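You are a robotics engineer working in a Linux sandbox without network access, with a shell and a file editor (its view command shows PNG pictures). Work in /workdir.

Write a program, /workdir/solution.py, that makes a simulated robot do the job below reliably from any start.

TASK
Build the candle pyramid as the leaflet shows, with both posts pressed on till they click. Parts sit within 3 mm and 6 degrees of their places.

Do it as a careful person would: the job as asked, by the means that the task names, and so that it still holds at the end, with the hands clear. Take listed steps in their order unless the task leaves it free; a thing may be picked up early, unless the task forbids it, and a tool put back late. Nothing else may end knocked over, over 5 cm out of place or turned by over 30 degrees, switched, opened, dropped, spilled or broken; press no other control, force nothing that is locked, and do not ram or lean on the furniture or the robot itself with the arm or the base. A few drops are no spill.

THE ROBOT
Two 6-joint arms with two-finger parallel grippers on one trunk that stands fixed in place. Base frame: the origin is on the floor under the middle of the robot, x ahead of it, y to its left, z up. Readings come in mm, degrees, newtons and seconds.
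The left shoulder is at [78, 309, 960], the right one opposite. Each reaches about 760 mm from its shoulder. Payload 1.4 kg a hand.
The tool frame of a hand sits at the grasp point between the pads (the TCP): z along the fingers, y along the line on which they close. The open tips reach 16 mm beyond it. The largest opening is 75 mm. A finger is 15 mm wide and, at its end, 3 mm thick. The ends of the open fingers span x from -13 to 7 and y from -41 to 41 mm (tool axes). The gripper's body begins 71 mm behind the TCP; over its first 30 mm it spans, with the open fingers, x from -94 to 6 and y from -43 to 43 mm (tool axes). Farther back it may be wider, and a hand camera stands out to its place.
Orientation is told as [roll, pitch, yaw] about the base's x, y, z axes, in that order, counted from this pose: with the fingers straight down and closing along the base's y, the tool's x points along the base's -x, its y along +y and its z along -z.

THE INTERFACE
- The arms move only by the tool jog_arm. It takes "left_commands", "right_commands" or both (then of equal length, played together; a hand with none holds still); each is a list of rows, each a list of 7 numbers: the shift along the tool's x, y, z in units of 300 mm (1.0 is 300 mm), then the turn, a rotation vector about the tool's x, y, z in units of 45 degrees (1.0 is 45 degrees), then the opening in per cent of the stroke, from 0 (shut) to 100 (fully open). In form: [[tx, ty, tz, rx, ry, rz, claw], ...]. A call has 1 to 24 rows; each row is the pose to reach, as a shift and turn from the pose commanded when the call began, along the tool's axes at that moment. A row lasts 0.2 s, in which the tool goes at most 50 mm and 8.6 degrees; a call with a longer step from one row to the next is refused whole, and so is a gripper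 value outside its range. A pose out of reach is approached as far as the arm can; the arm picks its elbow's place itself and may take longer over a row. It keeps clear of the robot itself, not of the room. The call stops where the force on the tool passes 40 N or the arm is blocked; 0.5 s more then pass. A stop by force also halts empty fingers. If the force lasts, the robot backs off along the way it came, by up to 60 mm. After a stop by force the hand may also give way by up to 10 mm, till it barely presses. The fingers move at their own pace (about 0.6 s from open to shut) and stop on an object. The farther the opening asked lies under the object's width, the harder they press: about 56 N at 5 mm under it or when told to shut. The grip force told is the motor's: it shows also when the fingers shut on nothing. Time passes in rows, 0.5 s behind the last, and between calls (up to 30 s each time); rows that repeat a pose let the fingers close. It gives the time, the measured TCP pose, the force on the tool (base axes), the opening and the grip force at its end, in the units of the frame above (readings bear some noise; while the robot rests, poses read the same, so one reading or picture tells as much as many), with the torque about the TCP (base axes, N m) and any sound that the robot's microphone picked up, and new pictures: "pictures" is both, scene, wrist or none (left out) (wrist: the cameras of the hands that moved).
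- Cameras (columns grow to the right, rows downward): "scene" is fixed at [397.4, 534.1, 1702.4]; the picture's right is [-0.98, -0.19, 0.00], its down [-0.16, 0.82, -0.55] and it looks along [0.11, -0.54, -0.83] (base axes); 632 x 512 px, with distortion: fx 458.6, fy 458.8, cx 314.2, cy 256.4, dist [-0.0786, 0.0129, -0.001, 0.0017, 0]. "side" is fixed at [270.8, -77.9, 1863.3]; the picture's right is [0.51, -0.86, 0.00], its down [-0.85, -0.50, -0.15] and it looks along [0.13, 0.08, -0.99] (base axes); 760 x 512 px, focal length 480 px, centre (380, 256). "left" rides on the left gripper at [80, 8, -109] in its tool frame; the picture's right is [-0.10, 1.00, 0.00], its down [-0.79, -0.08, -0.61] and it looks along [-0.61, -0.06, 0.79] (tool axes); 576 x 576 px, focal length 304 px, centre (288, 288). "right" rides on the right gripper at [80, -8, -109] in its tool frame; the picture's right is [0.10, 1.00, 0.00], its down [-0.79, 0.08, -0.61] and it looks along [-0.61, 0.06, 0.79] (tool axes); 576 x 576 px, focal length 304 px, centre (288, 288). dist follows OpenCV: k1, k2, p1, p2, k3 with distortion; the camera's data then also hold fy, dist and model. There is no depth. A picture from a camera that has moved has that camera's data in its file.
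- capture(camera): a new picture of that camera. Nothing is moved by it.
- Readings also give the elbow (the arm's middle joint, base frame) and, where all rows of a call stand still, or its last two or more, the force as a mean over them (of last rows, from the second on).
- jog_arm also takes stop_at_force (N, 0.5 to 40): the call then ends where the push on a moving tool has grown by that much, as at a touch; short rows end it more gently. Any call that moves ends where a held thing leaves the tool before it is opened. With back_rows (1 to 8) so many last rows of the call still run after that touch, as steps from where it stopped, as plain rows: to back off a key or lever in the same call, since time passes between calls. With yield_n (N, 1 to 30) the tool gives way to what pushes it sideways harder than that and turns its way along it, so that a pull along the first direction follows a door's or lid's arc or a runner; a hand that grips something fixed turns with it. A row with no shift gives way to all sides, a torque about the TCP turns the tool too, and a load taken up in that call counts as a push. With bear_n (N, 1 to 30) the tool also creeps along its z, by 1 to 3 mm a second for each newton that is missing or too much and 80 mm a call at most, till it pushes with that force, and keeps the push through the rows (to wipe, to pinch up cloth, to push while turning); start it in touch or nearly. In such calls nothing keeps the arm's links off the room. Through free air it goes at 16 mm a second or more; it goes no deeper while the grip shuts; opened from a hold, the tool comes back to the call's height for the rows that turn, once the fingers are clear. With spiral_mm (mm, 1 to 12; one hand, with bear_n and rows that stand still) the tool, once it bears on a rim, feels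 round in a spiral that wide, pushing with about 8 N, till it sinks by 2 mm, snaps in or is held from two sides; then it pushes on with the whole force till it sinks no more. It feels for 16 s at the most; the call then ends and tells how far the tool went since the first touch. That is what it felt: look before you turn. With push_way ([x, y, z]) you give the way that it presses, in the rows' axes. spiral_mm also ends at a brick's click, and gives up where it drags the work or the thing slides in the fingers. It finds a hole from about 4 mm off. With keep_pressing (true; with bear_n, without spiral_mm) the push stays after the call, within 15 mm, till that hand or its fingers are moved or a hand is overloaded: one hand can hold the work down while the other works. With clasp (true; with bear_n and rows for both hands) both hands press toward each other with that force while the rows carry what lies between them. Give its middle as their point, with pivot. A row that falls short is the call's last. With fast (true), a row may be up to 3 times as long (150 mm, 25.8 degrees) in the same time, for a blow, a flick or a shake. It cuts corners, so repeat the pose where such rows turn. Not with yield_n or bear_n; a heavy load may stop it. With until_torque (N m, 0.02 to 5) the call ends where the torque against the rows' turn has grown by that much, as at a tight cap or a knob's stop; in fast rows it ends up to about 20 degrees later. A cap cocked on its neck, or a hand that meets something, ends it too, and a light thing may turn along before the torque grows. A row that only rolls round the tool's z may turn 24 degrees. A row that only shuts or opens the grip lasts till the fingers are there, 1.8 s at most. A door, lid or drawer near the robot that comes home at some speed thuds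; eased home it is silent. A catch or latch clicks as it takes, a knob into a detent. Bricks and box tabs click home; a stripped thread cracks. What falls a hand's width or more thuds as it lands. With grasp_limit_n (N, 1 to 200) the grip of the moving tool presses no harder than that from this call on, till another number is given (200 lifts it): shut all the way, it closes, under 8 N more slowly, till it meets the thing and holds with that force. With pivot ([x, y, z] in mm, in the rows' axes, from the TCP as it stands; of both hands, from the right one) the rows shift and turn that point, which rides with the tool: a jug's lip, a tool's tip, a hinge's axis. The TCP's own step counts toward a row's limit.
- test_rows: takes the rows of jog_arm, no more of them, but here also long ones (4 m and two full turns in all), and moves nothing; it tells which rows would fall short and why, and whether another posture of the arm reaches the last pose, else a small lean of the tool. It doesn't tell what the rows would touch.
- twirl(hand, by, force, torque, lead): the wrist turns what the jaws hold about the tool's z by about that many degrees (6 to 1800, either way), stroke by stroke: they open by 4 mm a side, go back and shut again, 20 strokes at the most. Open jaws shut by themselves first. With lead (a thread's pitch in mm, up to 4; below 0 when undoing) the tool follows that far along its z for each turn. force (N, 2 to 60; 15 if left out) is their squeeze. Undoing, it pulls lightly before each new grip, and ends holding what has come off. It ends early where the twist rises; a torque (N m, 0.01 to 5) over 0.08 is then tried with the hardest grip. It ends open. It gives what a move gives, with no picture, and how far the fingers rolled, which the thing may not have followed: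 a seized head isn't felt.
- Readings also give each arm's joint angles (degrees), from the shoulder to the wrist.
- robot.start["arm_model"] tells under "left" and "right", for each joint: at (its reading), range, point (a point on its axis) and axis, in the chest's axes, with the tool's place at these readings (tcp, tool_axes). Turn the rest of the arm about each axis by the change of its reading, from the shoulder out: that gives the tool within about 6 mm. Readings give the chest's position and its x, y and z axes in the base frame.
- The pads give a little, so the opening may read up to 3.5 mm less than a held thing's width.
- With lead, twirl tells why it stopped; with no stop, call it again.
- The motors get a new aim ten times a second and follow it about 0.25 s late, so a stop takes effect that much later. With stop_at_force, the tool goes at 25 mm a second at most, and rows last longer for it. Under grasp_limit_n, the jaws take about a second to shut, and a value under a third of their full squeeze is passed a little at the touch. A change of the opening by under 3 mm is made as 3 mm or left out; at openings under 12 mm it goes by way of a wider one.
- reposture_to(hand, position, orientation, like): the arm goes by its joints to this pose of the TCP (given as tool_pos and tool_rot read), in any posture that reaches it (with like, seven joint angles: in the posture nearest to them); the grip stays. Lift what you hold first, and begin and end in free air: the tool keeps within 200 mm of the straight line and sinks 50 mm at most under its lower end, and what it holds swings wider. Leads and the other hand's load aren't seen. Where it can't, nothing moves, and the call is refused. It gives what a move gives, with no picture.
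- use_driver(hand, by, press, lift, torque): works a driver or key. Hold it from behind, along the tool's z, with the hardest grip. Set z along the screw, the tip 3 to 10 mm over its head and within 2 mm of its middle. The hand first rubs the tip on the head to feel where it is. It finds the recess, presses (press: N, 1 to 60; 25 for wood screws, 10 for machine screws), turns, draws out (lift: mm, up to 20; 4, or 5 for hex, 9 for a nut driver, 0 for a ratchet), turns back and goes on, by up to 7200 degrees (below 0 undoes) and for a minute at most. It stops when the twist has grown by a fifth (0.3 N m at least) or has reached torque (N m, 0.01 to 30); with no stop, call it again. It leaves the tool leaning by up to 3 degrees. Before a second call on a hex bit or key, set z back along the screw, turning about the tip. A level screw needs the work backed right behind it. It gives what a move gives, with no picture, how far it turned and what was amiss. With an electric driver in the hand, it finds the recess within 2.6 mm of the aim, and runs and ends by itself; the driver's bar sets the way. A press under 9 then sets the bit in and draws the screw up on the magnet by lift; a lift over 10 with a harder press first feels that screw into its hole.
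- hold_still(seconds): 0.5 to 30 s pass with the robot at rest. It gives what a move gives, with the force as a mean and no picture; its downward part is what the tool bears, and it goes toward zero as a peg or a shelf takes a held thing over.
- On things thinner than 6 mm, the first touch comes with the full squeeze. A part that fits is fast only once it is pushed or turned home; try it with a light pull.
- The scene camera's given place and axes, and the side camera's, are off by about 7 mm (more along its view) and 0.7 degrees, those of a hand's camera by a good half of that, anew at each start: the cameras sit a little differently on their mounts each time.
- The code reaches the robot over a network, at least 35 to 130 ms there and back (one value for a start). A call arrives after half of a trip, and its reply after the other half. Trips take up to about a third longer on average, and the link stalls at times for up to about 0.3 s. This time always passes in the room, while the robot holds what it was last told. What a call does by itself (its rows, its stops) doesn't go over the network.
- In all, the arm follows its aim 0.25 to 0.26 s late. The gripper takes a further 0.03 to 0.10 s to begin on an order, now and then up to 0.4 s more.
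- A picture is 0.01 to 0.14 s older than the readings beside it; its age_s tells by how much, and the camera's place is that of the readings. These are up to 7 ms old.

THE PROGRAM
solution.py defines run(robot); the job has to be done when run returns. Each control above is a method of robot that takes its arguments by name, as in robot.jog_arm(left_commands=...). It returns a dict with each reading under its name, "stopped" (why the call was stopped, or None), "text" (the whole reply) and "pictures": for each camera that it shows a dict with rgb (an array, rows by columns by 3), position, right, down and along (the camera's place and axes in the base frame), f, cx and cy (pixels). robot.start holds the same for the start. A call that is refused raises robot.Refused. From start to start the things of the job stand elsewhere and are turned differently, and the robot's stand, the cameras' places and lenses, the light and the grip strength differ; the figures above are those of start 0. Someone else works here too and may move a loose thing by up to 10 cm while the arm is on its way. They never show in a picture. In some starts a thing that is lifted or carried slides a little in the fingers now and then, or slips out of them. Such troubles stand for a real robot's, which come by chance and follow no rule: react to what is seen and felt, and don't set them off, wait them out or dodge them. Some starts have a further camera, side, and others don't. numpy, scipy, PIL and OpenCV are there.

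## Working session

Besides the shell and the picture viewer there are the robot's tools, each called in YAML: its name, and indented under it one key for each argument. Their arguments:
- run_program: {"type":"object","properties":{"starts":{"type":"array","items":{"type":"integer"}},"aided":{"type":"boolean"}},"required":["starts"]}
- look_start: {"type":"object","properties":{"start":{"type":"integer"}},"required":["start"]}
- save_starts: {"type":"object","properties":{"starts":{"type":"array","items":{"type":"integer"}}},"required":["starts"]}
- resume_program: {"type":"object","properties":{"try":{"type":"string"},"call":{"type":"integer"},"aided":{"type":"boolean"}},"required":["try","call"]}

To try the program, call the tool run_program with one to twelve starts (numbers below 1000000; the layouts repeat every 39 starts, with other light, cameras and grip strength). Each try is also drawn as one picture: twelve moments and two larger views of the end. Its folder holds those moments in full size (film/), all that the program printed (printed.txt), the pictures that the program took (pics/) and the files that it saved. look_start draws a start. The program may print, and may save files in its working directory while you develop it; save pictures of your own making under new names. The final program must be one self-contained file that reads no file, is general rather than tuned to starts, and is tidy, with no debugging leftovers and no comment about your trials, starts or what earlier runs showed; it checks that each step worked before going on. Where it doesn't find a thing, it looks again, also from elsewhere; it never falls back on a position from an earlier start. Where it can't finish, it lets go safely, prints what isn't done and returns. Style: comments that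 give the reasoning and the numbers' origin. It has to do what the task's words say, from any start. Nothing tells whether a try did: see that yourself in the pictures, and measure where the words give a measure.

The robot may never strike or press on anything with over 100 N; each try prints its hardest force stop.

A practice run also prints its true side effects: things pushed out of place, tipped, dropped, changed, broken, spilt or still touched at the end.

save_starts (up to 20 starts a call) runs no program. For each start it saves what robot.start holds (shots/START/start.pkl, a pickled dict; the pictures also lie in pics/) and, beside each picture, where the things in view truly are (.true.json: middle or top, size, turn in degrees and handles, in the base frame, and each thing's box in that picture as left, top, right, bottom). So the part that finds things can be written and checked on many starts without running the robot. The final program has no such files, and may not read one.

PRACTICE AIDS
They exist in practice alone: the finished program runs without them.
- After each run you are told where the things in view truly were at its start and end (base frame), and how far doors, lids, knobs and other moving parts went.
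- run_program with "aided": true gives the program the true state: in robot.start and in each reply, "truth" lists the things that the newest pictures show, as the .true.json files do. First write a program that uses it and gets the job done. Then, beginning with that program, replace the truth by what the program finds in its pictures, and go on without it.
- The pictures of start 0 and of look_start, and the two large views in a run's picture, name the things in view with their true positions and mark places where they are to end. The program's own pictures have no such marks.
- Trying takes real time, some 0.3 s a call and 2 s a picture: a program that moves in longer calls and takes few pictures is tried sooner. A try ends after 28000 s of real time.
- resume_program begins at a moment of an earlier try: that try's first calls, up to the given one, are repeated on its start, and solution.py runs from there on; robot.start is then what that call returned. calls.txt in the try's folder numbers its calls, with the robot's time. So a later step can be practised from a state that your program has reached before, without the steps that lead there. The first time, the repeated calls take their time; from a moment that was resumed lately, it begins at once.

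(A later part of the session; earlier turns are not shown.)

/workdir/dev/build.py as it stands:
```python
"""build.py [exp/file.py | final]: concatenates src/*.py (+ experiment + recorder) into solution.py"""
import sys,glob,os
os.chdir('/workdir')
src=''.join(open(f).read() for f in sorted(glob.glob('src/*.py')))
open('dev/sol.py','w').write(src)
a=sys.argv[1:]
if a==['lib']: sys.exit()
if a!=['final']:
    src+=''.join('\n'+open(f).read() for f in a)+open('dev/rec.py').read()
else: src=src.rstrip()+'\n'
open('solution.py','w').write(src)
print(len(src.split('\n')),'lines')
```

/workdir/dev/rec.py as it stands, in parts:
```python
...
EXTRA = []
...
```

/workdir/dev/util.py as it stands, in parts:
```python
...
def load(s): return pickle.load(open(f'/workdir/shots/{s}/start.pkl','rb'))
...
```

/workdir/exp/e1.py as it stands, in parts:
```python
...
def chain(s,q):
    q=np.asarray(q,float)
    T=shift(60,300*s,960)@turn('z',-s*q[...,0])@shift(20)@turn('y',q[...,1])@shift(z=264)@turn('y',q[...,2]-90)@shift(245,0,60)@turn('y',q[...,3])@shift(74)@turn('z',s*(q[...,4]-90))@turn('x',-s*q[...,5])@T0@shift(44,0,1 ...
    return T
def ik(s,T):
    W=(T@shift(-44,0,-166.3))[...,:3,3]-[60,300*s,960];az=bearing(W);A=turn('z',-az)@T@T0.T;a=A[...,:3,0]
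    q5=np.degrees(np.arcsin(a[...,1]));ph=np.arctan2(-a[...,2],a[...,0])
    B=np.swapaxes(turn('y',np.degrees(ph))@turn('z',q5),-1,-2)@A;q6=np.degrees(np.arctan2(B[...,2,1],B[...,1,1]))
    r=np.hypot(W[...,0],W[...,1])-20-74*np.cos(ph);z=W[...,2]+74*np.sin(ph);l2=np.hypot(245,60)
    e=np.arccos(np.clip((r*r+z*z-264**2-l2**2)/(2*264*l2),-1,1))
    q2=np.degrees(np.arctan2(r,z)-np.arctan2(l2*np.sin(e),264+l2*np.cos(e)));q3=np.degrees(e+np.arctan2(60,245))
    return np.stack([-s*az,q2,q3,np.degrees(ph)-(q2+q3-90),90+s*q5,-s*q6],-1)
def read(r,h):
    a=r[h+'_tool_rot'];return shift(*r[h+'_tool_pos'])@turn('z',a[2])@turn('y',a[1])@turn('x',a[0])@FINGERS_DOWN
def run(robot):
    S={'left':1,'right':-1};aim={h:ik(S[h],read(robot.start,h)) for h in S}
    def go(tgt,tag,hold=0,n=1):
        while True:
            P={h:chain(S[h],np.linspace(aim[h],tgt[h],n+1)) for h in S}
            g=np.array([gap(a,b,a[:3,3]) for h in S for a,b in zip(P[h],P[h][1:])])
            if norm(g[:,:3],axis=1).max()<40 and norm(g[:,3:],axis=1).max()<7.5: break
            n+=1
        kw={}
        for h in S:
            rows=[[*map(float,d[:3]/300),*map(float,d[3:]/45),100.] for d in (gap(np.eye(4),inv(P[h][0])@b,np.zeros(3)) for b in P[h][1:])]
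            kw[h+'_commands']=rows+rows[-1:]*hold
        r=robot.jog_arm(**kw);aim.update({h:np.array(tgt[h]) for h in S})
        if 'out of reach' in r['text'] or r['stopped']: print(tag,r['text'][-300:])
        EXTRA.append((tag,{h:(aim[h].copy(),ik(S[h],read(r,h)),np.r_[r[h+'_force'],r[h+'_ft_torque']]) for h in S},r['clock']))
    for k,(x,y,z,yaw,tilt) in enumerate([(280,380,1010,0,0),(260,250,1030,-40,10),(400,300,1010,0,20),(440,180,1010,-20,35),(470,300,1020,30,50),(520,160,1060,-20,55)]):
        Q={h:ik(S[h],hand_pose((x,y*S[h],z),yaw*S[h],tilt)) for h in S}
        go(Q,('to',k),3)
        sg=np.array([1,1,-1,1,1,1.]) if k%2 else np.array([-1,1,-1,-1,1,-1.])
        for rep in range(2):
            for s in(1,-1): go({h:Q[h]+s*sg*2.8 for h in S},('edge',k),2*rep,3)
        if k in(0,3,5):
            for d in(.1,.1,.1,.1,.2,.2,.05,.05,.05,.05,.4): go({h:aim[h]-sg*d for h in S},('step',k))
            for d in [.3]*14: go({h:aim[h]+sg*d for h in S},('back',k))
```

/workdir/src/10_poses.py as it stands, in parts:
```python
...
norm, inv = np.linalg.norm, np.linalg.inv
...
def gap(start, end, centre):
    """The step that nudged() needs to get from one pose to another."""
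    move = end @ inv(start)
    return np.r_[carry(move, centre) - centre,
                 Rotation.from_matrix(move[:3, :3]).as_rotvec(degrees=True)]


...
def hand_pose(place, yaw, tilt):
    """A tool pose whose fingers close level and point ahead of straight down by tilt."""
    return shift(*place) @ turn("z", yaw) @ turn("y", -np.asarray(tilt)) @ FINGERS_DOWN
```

```bash
cd /workdir; cat > dev/a1.py <<'E'
import pickle,sys
exec(open('src/10_poses.py').read());exec(open('exp/e1.py').read())
np.set_printoptions(precision=2,suppress=True,linewidth=220)
def jac(s,q):
    T=chain(s,q);return np.array([gap(T,chain(s,q+np.eye(6)[j]*.01),T[:3,3])/.01 for j in range(6)]).T
for st in(0,6,9):
  X=pickle.load(open(f'runs/009_start{st}/extra.pkl','rb'))
  for h,s in(('left',1),('right',-1)):
    print('start',st,h)
    for k in range(6):
        D=np.array([x[1][h][0]-x[1][h][1] for x in X if x[0]==('edge',k)])
        q=[x[1][h][1] for x in X if x[0]==('edge',k)][0]
        print('  q',q.round(),'mid',(D[2]+D[3])/2,'half',abs(D[2]-D[3])/2,'half0',abs(D[0]-D[1])/2)
    tau=[];d=[]
    for t,x,c in X:
        a,q,w=x[h];J=jac(s,q);J[:3]*=57.3/1000
        tau.append(J.T@w);d.append(a-q)
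    tau=np.array(tau);d=np.array(d)
    print('  K Nm/rad',[ (round(np.polyfit(np.radians(d[:,j]),tau[:,j],1)[0],1),round(np.corrcoef(d[:,j],tau[:,j])[0,1],2)) for j in range(6)])
X=pickle.load(open(f'runs/009_start0/extra.pkl','rb'))
for k in (3,):
  p=None
  for t,x,c in X:
    if t[1]==k:
        a,q,w=x['right']
        if p is not None: print(t,'da',a-p[0],'dq',q-p[1],'lead',a-q,w[:3])
        p=a,q
E
python dev/a1.py
```

```text
start 0 left
  q [-19.   3.  95.  80.  92. -19.] mid [-0.06 -0.23 -0.05 -0.01 -0.08 -0.16] half [0.35 0.59 0.56 0.77 0.84 0.34] half0 [0.23 1.08 1.22 0.82 1.05 0.73]
  q [ 18. -11. 102.  82.  88. -22.] mid [ 0.04 -0.12 -0.09 -0.14 -0.02 -0.02] half [0.5  0.77 0.99 0.7  0.86 0.45] half0 [0.47 0.7  1.19 1.14 1.08 0.85]
  q [-2.  8. 89. 61. 92. -2.] mid [ 0.21 -0.05 -0.13 -0.02  0.14  0.12] half [0.43 0.93 1.06 0.57 0.62 0.52] half0 [0.49 1.2  1.36 0.92 1.   1.01]
  q [20.  7. 95. 46. 90. -0.] mid [-0.08 -0.09 -0.06 -0.24 -0.2   0.05] half [0.36 0.82 0.81 0.72 0.73 0.37] half0 [0.39 0.81 0.9  1.   1.22 0.95]
  q [  6.   3. 103.  30. 120.  25.] mid [-0.31  0.05 -0.25 -0.45 -0.16 -0.44] half [0.33 1.07 1.04 1.06 1.   0.48] half0 [0.39 0.92 0.9  1.16 1.15 0.61]
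  q [18. 10. 91. 26. 89. -0.] mid [ 0.1  -0.02 -0.1  -0.15  0.06 -0.07] half [0.21 1.02 0.82 0.74 0.51 0.46] half0 [0.47 1.23 1.68 1.8  1.2  0.9 ]
  K Nm/rad [(np.float64(-39.5), np.float64(-0.77)), (np.float64(45.6), np.float64(0.92)), (np.float64(-122.6), np.float64(-0.95)), (np.float64(38.9), np.float64(0.41)), (np.float64(-4.3), np.float64(-0.26)), (np.float64(-8.1), np.float64(-0.7))]
start 0 right
  q [-20.   3.  95.  80.  92. -19.] mid [ 0.13  0.09 -0.38  0.04 -0.18  0.04] half [0.36 0.97 1.12 0.75 0.7  0.45] half0 [0.26 0.72 0.97 0.84 1.02 0.86]
  q [ 18. -10. 102.  82.  88. -22.] mid [ 0.03  0.14 -0.42  0.2   0.01  0.15] half [0.41 0.65 0.97 0.69 0.73 0.67] half0 [0.59 0.62 1.   1.07 1.13 1.06]
  q [-3.  8. 89. 61. 92. -2.] mid [ 0.05  0.4  -0.36 -0.23  0.02  0.21] half [0.27 0.79 0.94 0.74 0.71 0.42] half0 [0.28 0.85 1.   1.09 1.01 0.71]
  q [20.  7. 95. 45. 90. -0.] mid [-0.04 -0.08 -0.32  0.11 -0.09 -0.04] half [0.32 1.24 1.35 1.14 0.72 0.61] half0 [0.36 0.96 1.18 1.38 1.18 0.88]
  q [  6.   3. 104.  30. 120.  25.] mid [-0.3  -0.35  0.23 -0.2  -0.23 -0.18] half [0.1  0.88 0.93 0.9  0.91 0.47] half0 [0.19 1.42 1.62 1.12 1.18 0.73]
  q [18. 10. 92. 26. 89. -0.] mid [ 0.02  0.02 -0.37 -0.01 -0.08 -0.07] half [0.27 1.21 1.31 1.22 0.7  0.57] half0 [0.41 1.25 1.45 1.51 1.17 1.1 ]
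  K Nm/rad [(np.float64(-35.4), np.float64(-0.73)), (np.float64(41.7), np.float64(0.89)), (np.float64(-112.1), np.float64(-0.96)), (np.float64(36.6), np.float64(0.42)), (np.float64(-4.4), np.float64(-0.29)), (np.float64(-7.2), np.float64(-0.74))]
start 6 left
  q [-19.   3.  95.  80.  92. -19.] mid [-0.1  -0.37  0.29 -0.28 -0.06 -0.09] half [0.47 1.02 1.15 0.47 0.52 0.86] half0 [0.26 0.85 1.06 0.81 0.93 0.86]
  q [ 18. -11. 102.  82.  88. -22.] mid [-0.18 -0.09  0.   -0.03 -0.07  0.04] half [0.37 0.53 0.89 0.75 0.57 0.63] half0 [0.51 0.76 1.21 1.17 0.92 0.98]
  q [-3.  8. 89. 61. 92. -2.] mid [-0.08 -0.34  0.09 -0.25 -0.15  0.04] half [0.23 0.85 0.79 0.95 0.66 0.52] half0 [0.37 0.88 1.05 1.12 0.87 0.94]
  q [20.  7. 95. 45. 90. -0.] mid [-0.09 -0.06 -0.25 -0.08  0.05  0.  ] half [0.34 0.98 1.1  0.86 0.62 0.63] half0 [0.28 1.07 1.19 1.24 0.94 0.89]
  q [  6.   3. 103.  30. 120.  25.] mid [-0.24 -0.04 -0.39  0.23 -0.06 -0.09] half [0.28 0.89 0.96 0.99 0.72 0.58] half0 [0.31 1.19 1.35 1.28 1.06 0.94]
  q [18. 10. 91. 26. 89. -0.] mid [ 0.02  0.05 -0.48  0.11  0.1  -0.  ] half [0.29 1.26 1.59 1.51 0.57 0.69] half0 [0.37 1.06 1.09 1.4  1.06 1.03]
  K Nm/rad [(np.float64(-35.4), np.float64(-0.68)), (np.float64(43.4), np.float64(0.9)), (np.float64(-115.3), np.float64(-0.96)), (np.float64(39.5), np.float64(0.44)), (np.float64(-3.6), np.float64(-0.22)), (np.float64(-7.1), np.float64(-0.75))]
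start 6 right
  q [-19.   3.  95.  80.  92. -19.] mid [ 0.16 -0.03 -0.31  0.14 -0.01  0.12] half [0.61 0.79 0.89 0.64 0.49 0.75] half0 [0.54 0.91 0.91 0.92 0.74 0.83]
  q [ 18. -11. 102.  82.  88. -21.] mid [-0.1   0.12 -0.22  0.   -0.11 -0.23] half [0.55 0.71 0.95 0.77 0.74 0.55] half0 [0.47 0.92 1.15 1.15 0.97 0.73]
  q [-2.  8. 89. 61. 92. -2.] mid [-0.01 -0.23 -0.13  0.02 -0.06  0.01] half [0.43 1.11 1.05 0.91 0.66 0.52] half0 [0.32 1.08 1.14 1.09 0.95 0.84]
  q [20.  7. 95. 45. 90. -0.] mid [-0.22 -0.01 -0.05 -0.18 -0.21 -0.05] half [0.37 1.23 1.27 1.21 0.68 0.69] half0 [0.52 1.28 1.35 1.43 1.03 1.  ]
  q [  6.   3. 104.  30. 120.  25.] mid [ 0.08  0.22 -0.7   0.05  0.23 -0.05] half [0.32 1.1  0.92 1.08 1.01 0.39] half0 [0.39 1.13 1.16 1.21 1.17 0.87]
  q [19. 10. 92. 25. 89. -0.] mid [-0.1   0.1  -0.4   0.02 -0.01 -0.18] half [0.22 1.12 1.17 1.3  0.27 0.33] half0 [0.37 1.21 1.26 1.62 0.85 0.91]
  K Nm/rad [(np.float64(-40.6), np.float64(-0.82)), (np.float64(37.2), np.float64(0.87)), (np.float64(-121.1), np.float64(-0.97)), (np.float64(34.6), np.float64(0.41)), (np.float64(-4.3), np.float64(-0.2)), (np.float64(-8.4), np.float64(-0.71))]
start 9 left
  q [-20.   3.  95.  80.  92. -19.] mid [ 0.26  0.07 -0.34 -0.08  0.1   0.31] half [0.4  0.97 1.07 0.59 0.67 0.75] half0 [0.19 1.1  1.23 0.7  0.93 0.79]
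  q [ 18. -11. 102.  82.  88. -22.] mid [ 0.1   0.06 -0.36  0.03  0.04  0.13] half [0.13 0.79 1.   0.72 0.56 0.57] half0 [0.55 0.81 1.06 1.05 1.02 1.07]
  q [-2.  8. 90. 61. 92. -2.] mid [-0.12  0.03 -0.5   0.21  0.1  -0.1 ] half [0.26 1.25 1.1  0.91 0.69 0.74] half0 [0.24 1.   1.01 1.04 0.83 0.9 ]
  q [19.  7. 95. 45. 90. -0.] mid [-0.03 -0.12 -0.18 -0.15 -0.03 -0.03] half [0.38 0.91 0.76 0.73 0.74 0.57] half0 [0.5  1.08 1.29 1.32 1.23 1.03]
  q [  6.   3. 104.  29. 120.  25.] mid [ 0.07 -0.08 -0.02 -0.24  0.05 -0.1 ] half [0.46 1.15 1.32 0.88 0.43 0.78] half0 [0.3  1.08 1.15 1.15 0.9  0.7 ]
  q [18. 10. 92. 26. 89. -1.] mid [ 0.04  0.1  -0.49  0.12  0.12  0.01] half [0.21 1.04 1.2  1.   0.5  0.64] half0 [0.38 1.15 1.24 1.4  1.1  1.05]
  K Nm/rad [(np.float64(-37.9), np.float64(-0.69)), (np.float64(41.4), np.float64(0.9)), (np.float64(-120.7), np.float64(-0.97)), (np.float64(43.3), np.float64(0.45)), (np.float64(-3.2), np.float64(-0.18)), (np.float64(-7.3), np.float64(-0.73))]
start 9 right
  q [-19.   3.  95.  80.  92. -19.] mid [-0.18 -0.16 -0.07 -0.1  -0.05 -0.28] half [0.3  0.87 0.92 0.81 0.65 0.39] half0 [0.32 0.98 1.08 0.93 0.93 0.82]
  q [ 18. -11. 102.  82.  88. -22.] mid [ 0.1  -0.17  0.01 -0.15 -0.01 -0.02] half [0.43 0.61 0.88 0.68 0.66 0.73] half0 [0.48 0.66 0.9  1.11 0.99 1.05]
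  q [-2.  8. 90. 61. 92. -2.] mid [-0.11 -0.21  0.31 -0.29 -0.08 -0.18] half [0.31 0.91 0.81 1.11 0.62 0.5 ] half0 [0.38 1.2  1.3  1.14 0.78 0.9 ]
  q [20.  7. 95. 45. 90. -0.] mid [-0.1   0.12 -0.53  0.07 -0.28  0.04] half [0.39 1.17 1.34 1.14 0.62 0.54] half0 [0.35 0.96 1.09 1.25 0.97 0.87]
  q [  6.   3. 103.  30. 120.  25.] mid [ 0.06 -0.16  0.06 -0.28  0.17 -0.11] half [0.31 1.17 1.13 1.06 0.7  0.5 ] half0 [0.36 1.12 1.01 1.43 0.93 0.69]
  q [18. 10. 92. 25. 89. -0.] mid [-0.1   0.02 -0.35  0.02 -0.22  0.  ] half [0.41 1.03 1.14 1.19 0.53 0.57] half0 [0.47 1.43 1.64 1.72 1.1  0.88]
  K Nm/rad [(np.float64(-39.1), np.float64(-0.78)), (np.float64(38.4), np.float64(0.89)), (np.float64(-119.0), np.float64(-0.96)), (np.float64(32.2), np.float64(0.39)), (np.float64(-2.4), np.float64(-0.13)), (np.float64(-8.1), np.float64(-0.72))]
('edge', 3) da [ 2.8  2.8 -2.8  2.8  2.8  2.8] dq [2.66 2.29 0.11 0.26 2.12 1.26] lead [ 0.29  1.08 -1.56  1.21  0.95  0.75] [-6.5 -2.  -5.2]
('edge', 3) da [-5.6 -5.6  5.6 -5.6 -5.6 -5.6] dq [-4.88 -3.69  3.23 -2.83 -3.25 -3.84] lead [-0.43 -0.83  0.81 -1.55 -1.41 -1.01] [5.2 3.  3.1]
('edge', 3) da [ 5.6  5.6 -5.6  5.6  5.6  5.6] dq [ 4.89  3.61 -3.12  2.8   3.56  4.02] lead [ 0.28  1.16 -1.67  1.25  0.64  0.58] [-7.2 -2.9 -4.8]
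('edge', 3) da [-5.6 -5.6  5.6 -5.6 -5.6 -5.6] dq [-4.95 -3.12  2.9  -3.33 -4.16 -4.38] lead [-0.37 -1.32  1.03 -1.03 -0.81 -0.65] [6.  1.7 2.9]
('step', 3) da [-0.1 -0.1  0.1 -0.1 -0.1 -0.1] dq [ 0.01 -0.    0.02 -0.12  0.04 -0.07] lead [-0.48 -1.42  1.1  -1.01 -0.95 -0.68] [5.5 3.3 2.4]
('step', 3) da [-0.1 -0.1  0.1 -0.1 -0.1 -0.1] dq [-0.09 -0.06  0.04 -0.06 -0.16 -0.07] lead [-0.48 -1.45  1.16 -1.04 -0.88 -0.71] [6.6 2.2 3.5]
('step', 3) da [-0.1 -0.1  0.1 -0.1 -0.1 -0.1] dq [-0.23 -0.23  0.31 -0.16 -0.19 -0.1 ] lead [-0.35 -1.32  0.95 -0.98 -0.8  -0.71] [6.5 2.2 4.2]
('step', 3) da [-0.1 -0.1  0.1 -0.1 -0.1 -0.1] dq [-0.01 -0.03  0.03 -0.   -0.01 -0.01] lead [-0.44 -1.39  1.02 -1.08 -0.89 -0.8 ] [6.  3.2 3.3]
('step', 3) da [-0.2 -0.2  0.2 -0.2 -0.2 -0.2] dq [-0.05 -0.01  0.03 -0.01 -0.09 -0.12] lead [-0.59 -1.59  1.2  -1.26 -1.   -0.88] [5.6 2.3 2.1]
('step', 3) da [-0.2 -0.2  0.2 -0.2 -0.2 -0.2] dq [-0.44 -0.8   0.65 -0.59 -0.62 -0.54] lead [-0.35 -0.98  0.75 -0.88 -0.58 -0.54] [5.3 2.4 4.9]
('step', 3) da [-0.05 -0.05  0.05 -0.05 -0.05 -0.05] dq [-0.05 -0.01  0.03 -0.1  -0.2  -0.11] lead [-0.35 -1.02  0.77 -0.83 -0.43 -0.48] [6.2 1.8 3.7]
('step', 3) da [-0.05 -0.05  0.05 -0.05 -0.05 -0.05] dq [0. 0. 0. 0. 0. 0.] lead [-0.4  -1.07  0.82 -0.88 -0.48 -0.53] [5.6 2.6 2.6]
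('step', 3) da [-0.05 -0.05  0.05 -0.05 -0.05 -0.05] dq [-0.16 -0.    0.02 -0.01 -0.1  -0.13] lead [-0.29 -1.12  0.84 -0.92 -0.43 -0.45] [5.6 2.  2.7]
('step', 3) da [-0.05 -0.05  0.05 -0.05 -0.05 -0.05] dq [ 0.02 -0.02  0.02 -0.    0.01  0.02] lead [-0.36 -1.15  0.88 -0.96 -0.5  -0.52] [3.7 1.1 2.2]
('step', 3) da [-0.4 -0.4  0.4 -0.4 -0.4 -0.4] dq [-0.01 -0.01 -0.06  0.06  0.07 -0.17] lead [-0.75 -1.54  1.34 -1.43 -0.97 -0.75] [4.4 3.4 2.3]
('back', 3) da [ 0.3  0.3 -0.3  0.3  0.3  0.3] dq [-0.03 -0.02 -0.    0.03 -0.08 -0.11] lead [-0.41 -1.22  1.04 -1.16 -0.58 -0.34] [5.1 2.2 3. ]
('back', 3) da [ 0.3  0.3 -0.3  0.3  0.3  0.3] dq [ 0.02 -0.22  0.33 -0.3  -0.01  0.03] lead [-0.13 -0.7   0.41 -0.56 -0.27 -0.07] [5.7 0.9 2.8]
('back', 3) da [ 0.3  0.3 -0.3  0.3  0.3  0.3] dq [ 0.24  0.09 -0.09  0.09  0.09  0.1 ] lead [-0.07 -0.49  0.21 -0.35 -0.07  0.13] [1.6 0.2 1.6]
('back', 3) da [ 0.3  0.3 -0.3  0.3  0.3  0.3] dq [ 0.08 -0.01  0.01 -0.01  0.09 -0.01] lead [ 0.15 -0.18 -0.11 -0.04  0.14  0.44] [ 2.3 -0.1  1.1]
('back', 3) da [ 0.3  0.3 -0.3  0.3  0.3  0.3] dq [ 0.07 -0.07  0.14 -0.08  0.07  0.22] lead [ 0.38  0.19 -0.54  0.34  0.37  0.52] [-0.9 -1.3 -0.6]
('back', 3) da [ 0.3  0.3 -0.3  0.3  0.3  0.3] dq [ 0.31  0.08 -0.1   0.01  0.09  0.25] lead [ 0.36  0.41 -0.75  0.63  0.58  0.57] [-0.1 -1.1 -2.9]
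('back', 3) da [ 0.3  0.3 -0.3  0.3  0.3  0.3] dq [ 0.22  0.04 -0.02  0.07  0.07  0.33] lead [ 0.44  0.67 -1.03  0.86  0.81  0.54] [-4.  -2.6 -2.7]
('back', 3) da [ 0.3  0.3 -0.3  0.3  0.3  0.3] dq [ 0.36  0.   -0.06  0.12  0.5   0.12] lead [ 0.38  0.97 -1.26  1.04  0.61  0.72] [-4. -3. -3.]
('back', 3) da [ 0.3  0.3 -0.3  0.3  0.3  0.3] dq [ 0.24  0.18 -0.3   0.32 -0.01  0.34] lead [ 0.44  1.08 -1.26  1.03  0.93  0.69] [-5.3 -2.9 -4.7]
('back', 3) da [ 0.3  0.3 -0.3  0.3  0.3  0.3] dq [ 0.32  0.53 -0.38  0.53  0.35  0.22] lead [ 0.42  0.85 -1.18  0.8   0.88  0.77] [-5.4 -2.8 -4.3]
('back', 3) da [ 0.3  0.3 -0.3  0.3  0.3  0.3] dq [ 0.34  0.01 -0.05  0.12  0.31  0.27] lead [ 0.38  1.14 -1.42  0.98  0.87  0.8 ] [-6.5 -3.  -4.3]
('back', 3) da [ 0.3  0.3 -0.3  0.3  0.3  0.3] dq [ 0.34  0.54 -0.49  0.41  0.51  0.5 ] lead [ 0.34  0.9  -1.24  0.87  0.66  0.61] [-6.2 -2.9 -3.4]
('back', 3) da [ 0.3  0.3 -0.3  0.3  0.3  0.3] dq [ 0.26 -0.08  0.06 -0.01  0.31  0.29] lead [ 0.37  1.27 -1.6   1.18  0.64  0.61] [-6.  -2.  -3.2]
('back', 3) da [ 0.3  0.3 -0.3  0.3  0.3  0.3] dq [ 0.53  0.23 -0.14  0.28  0.47  0.33] lead [ 0.15  1.34 -1.76  1.2   0.47  0.58] [-5.5 -2.8 -4.6]
```

```bash
cd /workdir; python - <<'E'
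s=open('exp/e1.py').read()
head=s[:s.index("    for k,(x,y,z,yaw,tilt)")]
open('exp/e2.py','w').write(head+'''
    Q={h:ik(S[h],hand_pose((440,180*S[h],1010),-20*S[h],35)) for h in S}
    sg=np.array([1,1,-1,1,1,1.])
    go({h:Q[h]-2*sg for h in S},('to',0),3)
    go(Q,('taut',0),0,3)
    for i in range(6): go(dict(aim),('zero',0))
    for i in range(3):
        r=robot.hold_still(seconds=2);EXTRA.append((('hold',0),{h:(aim[h].copy(),ik(S[h],read(r,h)),np.r_[r[h+'_force'],r[h+'_ft_torque']]) for h in S},r['clock']))
    for i in range(10): go({h:aim[h]+sg*.003 for h in S},('tiny',0))
    for i in range(12): go({h:aim[h]+sg*.3 for h in S},('s.3hold',0),5)
    for i in range(12): go({h:aim[h]+sg*.3 for h in S},('s.3n6',0),0,6)
    for i in range(12): go({h:aim[h]-sg*1. for h in S},('s1n3',0),3,3)
    for i in range(12): go({h:aim[h]+np.array([0,0,0,.3,0,0]) for h in S},('j4',0),3,2)
    for i in range(12): go({h:aim[h]+np.array([0,0,0,0,.3,0]) for h in S},('j5',0),3,2)
''')
E
python dev/build.py exp/e2.py
```

```text
142 lines
```

run_program:
  starts: [0]
  aided: true

```text
start 0: the program ran to its end; ended at 125 s after 81 calls; force stops 0; side effects: none; picture: runs/010_start0/film.png
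truly, at the start (base frame, mm): pyramid base middle [576.0, -29.0, 761.0], turned -90.0 degrees; brass candle cup middle [415.0, 330.0, 762.0], turned 87.0 degrees; pyramid candle middle [495.0, 315.0, 786.0], turned -90.0 degrees; brass candle cup middle [425.0, 255.0, 762.0], turned -90.0 degrees; pyramid candle middle [495.0, 255.0, 786.0], turned -90.0 degrees; brass candle cup middle [411.0, 6.0, 753.0], turned 128.0 degrees; pyramid candle middle [495.0, 195.0, 786.0], turned -90.0 degrees; brass candle cup middle [433.0, 91.0, 756.0], turned 3.0 degrees; pyramid candle middle [495.0, 135.0, 786.0], turned -90.0 degrees; turntable middle [452.0, -247.0, 769.0], turned -90.0 degrees; carol singer middle [558.0, -393.0, 775.0], turned 170.0 degrees; carol singer middle [392.0, -391.0, 775.0], turned -7.0 degrees; carol singer middle [448.0, -474.0, 749.0], turned 0.0 degrees; cross bar middle [565.0, -249.0, 758.0], turned -98.0 degrees; spindle middle [650.0, -386.0, 839.0], turned -90.0 degrees; fan wheel middle [620.0, 225.0, 768.0], turned -90.0 degrees
truly, at the end (base frame, mm): pyramid base middle [576.0, -29.0, 761.0], turned -90.0 degrees; brass candle cup middle [415.0, 330.0, 762.0], turned 87.0 degrees; pyramid candle middle [495.0, 315.0, 786.0], turned -90.0 degrees; brass candle cup middle [425.0, 255.0, 762.0], turned -90.0 degrees; pyramid candle middle [495.0, 255.0, 786.0], turned -90.0 degrees; brass candle cup middle [411.0, 6.0, 753.0], turned 128.0 degrees; pyramid candle middle [495.0, 195.0, 786.0], turned -90.0 degrees; brass candle cup middle [433.0, 91.0, 756.0], turned 3.0 degrees; pyramid candle middle [495.0, 135.0, 786.0], turned -90.0 degrees; turntable middle [452.0, -247.0, 769.0], turned -90.0 degrees; carol singer middle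 [558.0, -393.0, 775.0], turned 170.0 degrees; carol singer middle [392.0, -391.0, 775.0], turned -7.0 degrees; carol singer middle [448.0, -474.0, 749.0], turned 0.0 degrees; cross bar middle [565.0, -249.0, 758.0], turned -98.0 degrees; spindle middle [650.0, -386.0, 839.0], turned -90.0 degrees; fan wheel middle [620.0, 225.0, 768.0], turned -90.0 degrees
calls 82 pics 0 real 100 cpu 0
```

```bash
cd /workdir; cat > dev/a2.py <<'E'
import pickle,sys
exec(open('src/10_poses.py').read());exec(open('exp/e1.py').read())
np.set_printoptions(precision=2,suppress=True,linewidth=220)
X=pickle.load(open(sys.argv[1]+'/extra.pkl','rb'));p=None
for t,x,c in X:
    a,q,w=x['right']
    if p is not None: print(t[0],c,'dq',q-p[1],'lead',a-q,'dp',(chain(-1,q)-chain(-1,a))[:3,3].round(1),w[:3])
    p=a,q
L=pickle.load(open(sys.argv[1]+'/log.pkl','rb'));print(L[5][2]['text'])
E
python dev/a2.py runs/010_start0
```

```text
taut 4.6 dq [ 1.48  0.4  -2.    0.06  0.41  1.37] lead [ 0.5   1.1  -1.08  0.93  1.01  1.03] dp [-0.9 -1.7  2.3] [-5.9 -3.  -4.9]
zero 5.3 dq [ 0.04  0.07 -0.04  0.16  0.25  0.19] lead [ 0.46  1.03 -1.04  0.77  0.75  0.84] dp [-1.2 -2.1  1.8] [-5.5 -2.6 -3. ]
zero 6.1 dq [0. 0. 0. 0. 0. 0.] lead [ 0.46  1.03 -1.04  0.77  0.75  0.84] dp [-1.2 -2.1  1.8] [-5.2 -2.2 -3.5]
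zero 6.9 dq [ 0.02  0.01 -0.03  0.02  0.01  0.01] lead [ 0.45  1.03 -1.01  0.75  0.74  0.83] dp [-1.2 -2.   1.9] [-5.4 -2.4 -2.8]
zero 7.7 dq [ 0.01  0.03 -0.03  0.    0.01  0.01] lead [ 0.43  1.   -0.98  0.74  0.74  0.82] dp [-1.1 -1.9  1.9] [-5.7 -3.7 -3.4]
zero 8.4 dq [ 0.    0.   -0.02  0.02  0.    0.  ] lead [ 0.43  1.   -0.96  0.72  0.74  0.82] dp [-1.1 -1.9  2. ] [-4.4 -3.1 -2.8]
zero 9.2 dq [ 0.02  0.01 -0.01 -0.    0.01  0.01] lead [ 0.42  0.99 -0.95  0.72  0.73  0.8 ] dp [-1.1 -1.8  2. ] [-4.8 -2.5 -3.5]
hold 11.7 dq [ 0.01  0.04 -0.09  0.05 -0.05 -0.07] lead [ 0.41  0.96 -0.86  0.67  0.78  0.88] dp [-1.  -1.6  2.2] [-5.1 -2.8 -3.3]
hold 14.3 dq [ 0.01  0.03 -0.08  0.05  0.01  0.01] lead [ 0.4   0.93 -0.79  0.62  0.77  0.87] dp [-0.9 -1.5  2.4] [-5.3 -2.2 -2.2]
hold 16.8 dq [ 0.03  0.03 -0.06  0.02  0.02  0.02] lead [ 0.37  0.89 -0.73  0.6   0.76  0.84] dp [-0.8 -1.3  2.5] [-3.9 -2.6 -2.3]
tiny 17.6 dq [-0.   -0.09  0.13 -0.15 -0.01  0.  ] lead [ 0.38  0.98 -0.86  0.75  0.77  0.85] dp [-0.8 -1.3  2.5] [-3.4 -1.7 -2.4]
tiny 18.4 dq [ 0.01  0.03 -0.05  0.02  0.01  0.01] lead [ 0.37  0.96 -0.81  0.73  0.76  0.84] dp [-0.7 -1.2  2.6] [-4.3 -1.7 -1.6]
tiny 19.1 dq [0. 0. 0. 0. 0. 0.] lead [ 0.37  0.96 -0.82  0.73  0.77  0.84] dp [-0.7 -1.2  2.6] [-4.6 -3.  -3.4]
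tiny 19.9 dq [ 0.02  0.05 -0.06  0.    0.01  0.02] lead [ 0.35  0.91 -0.76  0.73  0.76  0.83] dp [-0.5 -1.1  2.6] [-3.4 -2.6 -3.1]
tiny 20.7 dq [0. 0. 0. 0. 0. 0.] lead [ 0.35  0.91 -0.76  0.73  0.76  0.83] dp [-0.5 -1.1  2.6] [-3.6 -2.  -2.6]
tiny 21.4 dq [ 0.01  0.03 -0.03  0.    0.01  0.01] lead [ 0.34  0.89 -0.74  0.73  0.76  0.82] dp [-0.4 -1.   2.6] [-4.  -2.4 -3.3]
tiny 22.2 dq [ 0.    0.   -0.02  0.02  0.    0.  ] lead [ 0.35  0.89 -0.72  0.71  0.76  0.83] dp [-0.4 -1.   2.7] [-4.  -2.2 -2.9]
tiny 23.0 dq [0. 0. 0. 0. 0. 0.] lead [ 0.35  0.89 -0.72  0.72  0.76  0.83] dp [-0.4 -1.   2.8] [-4.3 -1.3 -2. ]
tiny 23.7 dq [ 0.02  0.01 -0.01 -0.    0.01  0.01] lead [ 0.34  0.89 -0.72  0.72  0.76  0.82] dp [-0.4 -0.9  2.8] [-4.1 -2.2 -2.6]
tiny 24.6 dq [-0.    0.02 -0.05  0.02 -0.   -0.  ] lead [ 0.35  0.87 -0.67  0.7   0.76  0.83] dp [-0.3 -0.9  2.9] [-3.8 -2.2 -2.6]
s.3hold 26.3 dq [ 0.17  0.03 -0.06  0.02  0.16  0.22] lead [ 0.48  1.14 -0.92  0.98  0.9   0.91] dp [-0.1 -1.5  3.6] [-2.6 -2.7 -1.9]
s.3hold 28.1 dq [0.47 0.51 0.05 0.51 0.71 0.76] lead [ 0.3   0.93 -1.26  0.77  0.49  0.45] dp [-2.1 -1.7 -0.3] [-4.7 -3.2 -4.1]
s.3hold 29.8 dq [ 0.17  0.04 -0.07  0.02  0.1   0.14] lead [ 0.44  1.18 -1.49  1.05  0.7   0.61] dp [-1.9 -2.2  0.5] [-6.1 -2.8 -4.1]
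s.3hold 31.6 dq [ 0.35  0.59 -0.66  0.56  0.32  0.28] lead [ 0.38  0.9  -1.13  0.78  0.68  0.63] dp [-1.5 -1.7  0.4] [-5.8 -3.5 -4.2]
s.3hold 33.4 dq [ 0.27  0.04  0.07 -0.11  0.15  0.22] lead [ 0.41  1.15 -1.5   1.2   0.83  0.71] dp [-1.5 -1.5  0.5] [-5.6 -2.1 -3.6]
s.3hold 35.1 dq [ 0.4   0.53 -0.63  0.58  0.38  0.24] lead [ 0.31  0.92 -1.17  0.92  0.75  0.77] dp [-1.3 -1.1  0.5] [-7.4 -3.5 -4.3]
s.3hold 36.9 dq [ 0.39  0.56 -0.56  0.69  0.66  0.82] lead [ 0.22  0.66 -0.92  0.53  0.39  0.25] dp [-1.6 -1.2 -0.3] [-6.1 -2.5 -4. ]
s.3hold 38.7 dq [ 0.1   0.08 -0.13  0.06  0.    0.  ] lead [ 0.42  0.88 -1.08  0.77  0.69  0.55] dp [-1.2 -1.8  0.5] [-7.2 -3.1 -4. ]
s.3hold 40.4 dq [ 0.4   0.57 -0.65  0.58  0.32  0.33] lead [ 0.32  0.6  -0.73  0.49  0.67  0.51] dp [-1.  -1.1  0.4] [-6.4 -3.4 -4.4]
s.3hold 42.2 dq [ 0.16 -0.   -0.04  0.05  0.14  0.22] lead [ 0.46  0.9  -0.99  0.75  0.83  0.6 ] dp [-1.  -1.7  1.2] [-5.3 -1.8 -2.8]
s.3hold 43.9 dq [ 0.39  0.45 -0.29  0.34  0.31  0.33] lead [ 0.37  0.75 -1.    0.71  0.82  0.57] dp [-1.2 -1.1  0.1] [-5.9 -3.1 -4.7]
s.3hold 45.7 dq [ 0.44 -0.01 -0.01  0.03  0.38  0.28] lead [ 0.24  1.06 -1.28  0.98  0.75  0.58] dp [-1.7 -0.6  0.9] [-5.2 -3.4 -3.1]
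s.3n6 47.5 dq [ 0.09  0.39 -0.23  0.35  0.14  0.08] lead [ 0.44  0.97 -1.35  0.93  0.9   0.8 ] dp [-1.7 -1.8 -0.2] [-7.2 -4.  -3.7]
s.3n6 49.2 dq [ 0.44  0.28 -0.37  0.31  0.38  0.46] lead [ 0.31  0.99 -1.28  0.92  0.83  0.64] dp [-1.7 -0.9  0.4] [-5.  -3.6 -4.1]
s.3n6 51.0 dq [ 0.28  0.48 -0.58  0.31  0.44  0.25] lead [ 0.33  0.82 -1.    0.91  0.68  0.69] dp [-0.5 -1.1  0.8] [-6.1 -4.  -3.7]
s.3n6 52.8 dq [ 0.17  0.22 -0.04  0.33  0.13  0.24] lead [ 0.45  0.9  -1.26  0.88  0.86  0.75] dp [-1.4 -1.9 -0.2] [-5.5 -3.6 -3.3]
s.3n6 54.5 dq [ 0.35  0.07 -0.09  0.14  0.27  0.3 ] lead [ 0.4   1.13 -1.47  1.04  0.88  0.75] dp [-1.8 -1.6  0.3] [-5.1 -3.4 -4.1]
s.3n6 56.3 dq [ 0.29  0.04 -0.08  0.16  0.24  0.25] lead [ 0.41  1.39 -1.69  1.18  0.94  0.8 ] dp [-2.2 -1.7  1. ] [-4.4 -2.5 -3.1]
s.3n6 58.0 dq [ 0.14  0.65 -0.87  0.84  0.2   0.22] lead [ 0.57  1.04 -1.12  0.64  1.04  0.87] dp [-1.7 -2.5  1.2] [-5.2 -2.9 -2.5]
s.3n6 59.8 dq [ 0.38  0.19 -0.12  0.06  0.28  0.33] lead [ 0.49  1.15 -1.29  0.89  1.06  0.84] dp [-1.7 -1.8  1.3] [-6.1 -3.3 -3.9]
s.3n6 61.6 dq [ 0.4   0.3  -0.17  0.11  0.44  0.44] lead [ 0.39  1.15 -1.43  1.08  0.92  0.7 ] dp [-1.6 -1.3  0.8] [-6.1 -2.8 -3.9]
s.3n6 63.4 dq [ 0.47  0.71 -0.68  0.52  0.55  0.34] lead [ 0.22  0.74 -1.04  0.85  0.67  0.66] dp [-1.  -0.5  0. ] [-6.1 -3.3 -4.6]
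s.3n6 65.1 dq [ 0.13  0.05 -0.07  0.13  0.06  0.12] lead [ 0.39  0.99 -1.27  1.03  0.92  0.84] dp [-1.  -1.3  0.6] [-6.4 -4.7 -4.8]
s.3n6 66.9 dq [ 0.27  0.03 -0.16  0.26  0.27  0.33] lead [ 0.42  1.26 -1.41  1.06  0.95  0.81] dp [-1.5 -1.6  1.6] [-7.  -2.8 -3.6]
s1n3 68.7 dq [-0.36 -0.08  0.08 -0.11 -0.12 -0.06] lead [-0.22  0.35 -0.49  0.18  0.07 -0.14] dp [-2.   1.2 -0.3] [-3.  -0.6 -1.2]
s1n3 70.4 dq [-0.9   0.01 -0.11 -0.17 -0.52 -0.8 ] lead [-0.32 -0.67  0.61 -0.65 -0.41 -0.34] dp [-0.3  1.3 -1.8] [3.6 3.2 3. ]
s1n3 72.2 dq [-1.04 -0.31  0.74 -0.8  -0.9  -0.75] lead [-0.28 -1.35  0.87 -0.85 -0.51 -0.59] dp [ 0.5  1.2 -5.1] [6.2 3.6 2.8]
s1n3 73.9 dq [-1.06 -0.71  0.36 -0.63 -1.2  -1.28] lead [-0.22 -1.65  1.5  -1.22 -0.32 -0.31] dp [ 1.6  1.5 -3.9] [6.3 3.2 3.1]
s1n3 75.7 dq [-0.77 -1.34  1.41 -1.1  -0.33 -0.75] lead [-0.45 -1.31  1.09 -1.12 -0.98 -0.56] dp [ 0.4  0.9 -3.9] [5.8 3.3 3.7]
s1n3 77.5 dq [-0.99 -0.99  0.99 -1.02 -1.43 -1.01] lead [-0.46 -1.32  1.1  -1.11 -0.55 -0.55] dp [ 0.1  2.2 -3.9] [6.4 3.3 3.6]
s1n3 79.2 dq [-1.15 -1.26  1.36 -1.19 -0.81 -1.2 ] lead [-0.31 -1.06  0.74 -0.92 -0.74 -0.35] dp [-0.   0.3 -4.1] [7.1 3.3 3.3]
s1n3 81.0 dq [-0.96 -0.7   0.91 -1.27 -0.99 -0.93] lead [-0.36 -1.36  0.83 -0.64 -0.75 -0.42] dp [ 1.5  1.1 -5. ] [5.2 2.2 2.8]
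s1n3 82.7 dq [-1.03 -1.23  1.   -0.72 -0.98 -1.13] lead [-0.33 -1.13  0.83 -0.93 -0.78 -0.29] dp [ 0.4  0.4 -4. ] [6.3 2.7 3.2]
s1n3 84.5 dq [-0.89 -0.97  1.13 -1.29 -1.03 -0.82] lead [-0.44 -1.16  0.71 -0.64 -0.74 -0.47] dp [ 0.9  1.5 -4.5] [6.3 2.  3.7]
s1n3 86.2 dq [-1.35 -0.76  0.54 -0.55 -1.42 -1.18] lead [-0.08 -1.4   1.16 -1.09 -0.33 -0.28] dp [ 1.5  0.2 -4. ] [5.9 2.  3.7]
s1n3 88.0 dq [-0.76 -1.04  1.07 -0.97 -0.63 -0.6 ] lead [-0.33 -1.37  1.1  -1.13 -0.69 -0.69] dp [ 0.9  1.  -4.3] [5.7 1.6 3.4]
j4 89.6 dq [ 0.01 -0.17  0.22 -0.06  0.07  0.09] lead [-0.34 -1.2   0.88 -0.76 -0.76 -0.78] dp [ 1.3  1.  -3.9] [5.8 2.5 4.6]
j4 91.1 dq [-0.01 -0.25  0.3  -0.02 -0.18 -0.48] lead [-0.33 -0.95  0.58 -0.44 -0.58 -0.3 ] dp [ 1.2  1.1 -3.4] [4.3 1.5 3.2]
j4 92.7 dq [-0.01 -0.09  0.21 -0.01 -0.03  0.06] lead [-0.32 -0.86  0.37 -0.13 -0.55 -0.36] dp [ 1.5  1.2 -3.5] [5.7 1.9 3.4]
j4 94.2 dq [ 0.01  0.04 -0.07  0.12  0.05 -0.08] lead [-0.32 -0.9   0.44  0.05 -0.6  -0.28] dp [ 2.5  1.2 -3. ] [4.3 1.4 2.2]
j4 95.8 dq [-0.02 -0.02  0.04  0.01 -0.21 -0.02] lead [-0.3  -0.88  0.4   0.34 -0.39 -0.26] dp [ 3.3  1.9 -2.5] [2.6 2.3 0.6]
j4 97.4 dq [-0.11 -0.08  0.13 -0.12 -0.18 -0.08] lead [-0.19 -0.8   0.28  0.77 -0.21 -0.18] dp [ 4.4  1.8 -1.9] [4.6 1.8 1.5]
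j4 98.9 dq [ 0.12 -0.01 -0.08  0.37  0.17  0.15] lead [-0.32 -0.79  0.36  0.7  -0.39 -0.33] dp [ 4.3  2.3 -1.5] [ 2.9  0.3 -0.1]
j4 100.5 dq [ 0.02 -0.03  0.03  0.01 -0.05 -0.06] lead [-0.34 -0.77  0.33  0.99 -0.34 -0.27] dp [ 5.2  2.7 -1. ] [4.6 1.  2. ]
j4 102.0 dq [-0.06  0.06 -0.04  0.48 -0.01 -0.01] lead [-0.28 -0.83  0.37  0.81 -0.33 -0.25] dp [ 4.8  2.2 -1.5] [2.8 1.5 0.3]
j4 103.6 dq [ 0.04 -0.01 -0.01  0.33 -0.04  0.  ] lead [-0.32 -0.82  0.37  0.78 -0.29 -0.26] dp [ 4.6  2.6 -1.4] [ 1.8  1.1 -1.4]
j4 105.2 dq [ 0.   -0.04  0.09  0.24  0.1   0.06] lead [-0.32 -0.78  0.28  0.84 -0.38 -0.31] dp [ 4.5  2.3 -1.6] [2.4 0.1 0. ]
j4 106.7 dq [-0.09  0.01  0.02  0.28 -0.06 -0.02] lead [-0.23 -0.78  0.26  0.86 -0.33 -0.29] dp [ 4.6  1.9 -1.8] [ 0.8  0.  -0.3]
j5 108.3 dq [-0.03 -0.01  0.01  0.   -0.02 -0.03] lead [-0.2  -0.78  0.25  0.86 -0.01 -0.26] dp [ 4.4  2.5 -1.7] [3.4 0.7 1.6]
j5 109.8 dq [ 0.   -0.01 -0.05  0.46  0.05 -0.04] lead [-0.2  -0.76  0.3   0.4   0.25 -0.23] dp [ 2.7  2.9 -2.2] [1.6 1.4 0. ]
j5 111.4 dq [-0.02 -0.    0.    0.   -0.01 -0.01] lead [-0.18 -0.76  0.3   0.4   0.56 -0.21] dp [ 2.5  3.6 -2.1] [1.8 1.3 0.1]
j5 113.0 dq [ 0.05 -0.02  0.01 -0.01  0.19  0.13] lead [-0.23 -0.74  0.29  0.41  0.67 -0.34] dp [ 2.3  4.3 -2. ] [ 1.5  0.2 -0.3]
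j5 114.5 dq [-0.01  0.03 -0.06  0.09  0.44 -0.09] lead [-0.22 -0.76  0.35  0.32  0.52 -0.24] dp [ 2.3  3.8 -2. ] [2.8 0.5 0.4]
j5 116.1 dq [ 0.01  0.04 -0.01  0.02  0.41  0.  ] lead [-0.23 -0.81  0.36  0.3   0.41 -0.25] dp [ 2.4  3.5 -2.2] [ 0.   0.  -0.5]
j5 117.7 dq [-0.08 -0.08  0.1  -0.11 -0.06 -0.06] lead [-0.15 -0.73  0.26  0.42  0.77 -0.19] dp [ 2.3  4.  -2.1] [ 0.   0.6 -0.8]
j5 119.2 dq [ 0.01  0.03 -0.06  0.08  0.42  0.01] lead [-0.16 -0.75  0.32  0.33  0.65 -0.2 ] dp [ 2.3  3.7 -2.1] [ 1.1  0.8 -1. ]
j5 120.8 dq [ 0.11  0.02 -0.05  0.05  0.67  0.09] lead [-0.28 -0.78  0.37  0.29  0.28 -0.28] dp [ 2.4  3.5 -2. ] [ 1.2  0.2 -1.2]
j5 122.3 dq [-0.11 -0.01 -0.03  0.05 -0.   -0.  ] lead [-0.17 -0.76  0.4   0.24  0.58 -0.28] dp [ 2.3  3.6 -1.8] [ 1.6  1.6 -0.9]
j5 123.9 dq [-0.01 -0.05  0.09 -0.08  0.33 -0.09] lead [-0.16 -0.71  0.32  0.32  0.55 -0.19] dp [ 2.3  3.4 -1.9] [2.2 0.  1.3]
j5 125.4 dq [-0.03 -0.01  0.01  0.   -0.02 -0.03] lead [-0.12 -0.7   0.31  0.32  0.87 -0.16] dp [ 2.1  4.  -1.9] [1.1 0.5 0. ]
clock: 6.9
left_tool_pos: [438.6, 182.9, 1006.8]
left_tool_rot: [-0.3, -35.3, -20.4]
left_force: [-4.4, 3.4, -4.3]
left_mean force: [-5.15, 3.34, -4.14]
left_ft_torque: [-0.06, -0.08, -0.09]
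left_width: 75.0
left_grasp_force: 0.0
left_joint angles: [16.5, 4.7, 0.0, 97.9, 42.2, 87.5, -3.2]
left_elbow: [99.9, 288.1, 1222.8]
right_tool_pos: [438.8, -182.0, 1011.9]
right_tool_rot: [0.1, -35.8, 20.6]
right_force: [-5.4, -2.4, -2.8]
right_mean force: [-5.26, -2.73, -3.34]
right_ft_torque: [0.03, -0.04, 0.1]
right_width: 75.0
right_grasp_force: 0.2
right_joint angles: [16.6, 4.4, 0.0, 97.2, 42.7, 87.6, -3.2]
right_elbow: [99.2, -288.0, 1223.0]
left joints allow a turn about the tool's z of: [120.0, -120.0]
right joints allow a turn about the tool's z of: [120.0, -120.0]
chest position: [0.2, -0.1, 960.0]
chest axes: [[1.0, 0.0, 0.0], [0.0, 1.0, 0.0], [0.0, 0.0, 1.0]]
```

```bash
cd /workdir; python - <<'E'
s=open('exp/e1.py').read()
head=s[:s.index("    for k,(x,y,z,yaw,tilt)")]
open('exp/e2.py','w').write(head+'''
    Q={h:ik(S[h],hand_pose((440,180*S[h],1010),-20*S[h],35)) for h in S}
    sg=np.array([1,1,-1,1,1,1.])
    sg/=norm((chain(1,Q['left']+sg*.01)-chain(1,Q['left']))[:3,3])*100
    go({h:Q[h]-30*sg for h in S},('to',0),3)
    go(Q,('taut',0),4,3)
    for d in (.12,.25,.45,.9,1.4):
        for i in range(16): go({h:aim[h]+sg*d for h in S},('s%.2f'%d,0))
''')
E
python dev/build.py exp/e2.py
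```

```text
136 lines
```

run_program:
  starts: [1]
  aided: true

```text
start 1: the program ran to its end; ended at 70 s after 82 calls; force stops 0; side effects: none; picture: runs/011_start1/film.png
truly, at the start (base frame, mm): pyramid base middle [341.0, 52.0, 761.0], turned 179.0 degrees; brass candle cup middle [297.0, 437.0, 762.0], turned 73.0 degrees; pyramid candle middle [345.0, 415.0, 786.0], turned -90.0 degrees; brass candle cup middle [227.0, 427.0, 756.0], turned 161.0 degrees; pyramid candle middle [345.0, 355.0, 786.0], turned -90.0 degrees; brass candle cup middle [257.0, 301.0, 762.0], turned -144.0 degrees; pyramid candle middle [345.0, 295.0, 786.0], turned -90.0 degrees; brass candle cup middle [275.0, 235.0, 762.0], turned -90.0 degrees; pyramid candle middle [345.0, 235.0, 786.0], turned -90.0 degrees; turntable middle [248.0, -215.0, 769.0], turned -6.0 degrees; carol singer middle [462.0, -321.0, 775.0], turned 121.0 degrees; carol singer middle [409.0, -357.0, 749.0], turned -1.0 degrees; carol singer middle [416.0, -272.0, 775.0], turned 116.0 degrees; cross bar middle [544.0, -162.0, 758.0], turned 91.0 degrees; spindle middle [500.0, -286.0, 839.0], turned -90.0 degrees; fan wheel middle [470.0, 325.0, 768.0], turned -90.0 degrees
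truly, at the end (base frame, mm): pyramid base middle [341.0, 52.0, 761.0], turned 179.0 degrees; brass candle cup middle [297.0, 437.0, 762.0], turned 73.0 degrees; pyramid candle middle [345.0, 415.0, 786.0], turned -90.0 degrees; brass candle cup middle [227.0, 427.0, 756.0], turned 161.0 degrees; pyramid candle middle [345.0, 355.0, 786.0], turned -90.0 degrees; brass candle cup middle [257.0, 301.0, 762.0], turned -144.0 degrees; pyramid candle middle [345.0, 295.0, 786.0], turned -90.0 degrees; brass candle cup middle [275.0, 235.0, 762.0], turned -90.0 degrees; pyramid candle middle [345.0, 235.0, 786.0], turned -90.0 degrees; turntable middle [248.0, -215.0, 769.0], turned -6.0 degrees; carol singer middle [462.0, -321.0, 775.0], turned 121.0 degrees; carol singer middle [409.0, -357.0, 749.0], turned -1.0 degrees; carol singer middle [416.0, -272.0, 775.0], turned 116.0 degrees; cross bar middle [544.0, -162.0, 758.0], turned 91.0 degrees; spindle middle [500.0, -286.0, 839.0], turned -90.0 degrees; fan wheel middle [470.0, 325.0, 768.0], turned -90.0 degrees
calls 83 pics 0 real 50 cpu 0
```

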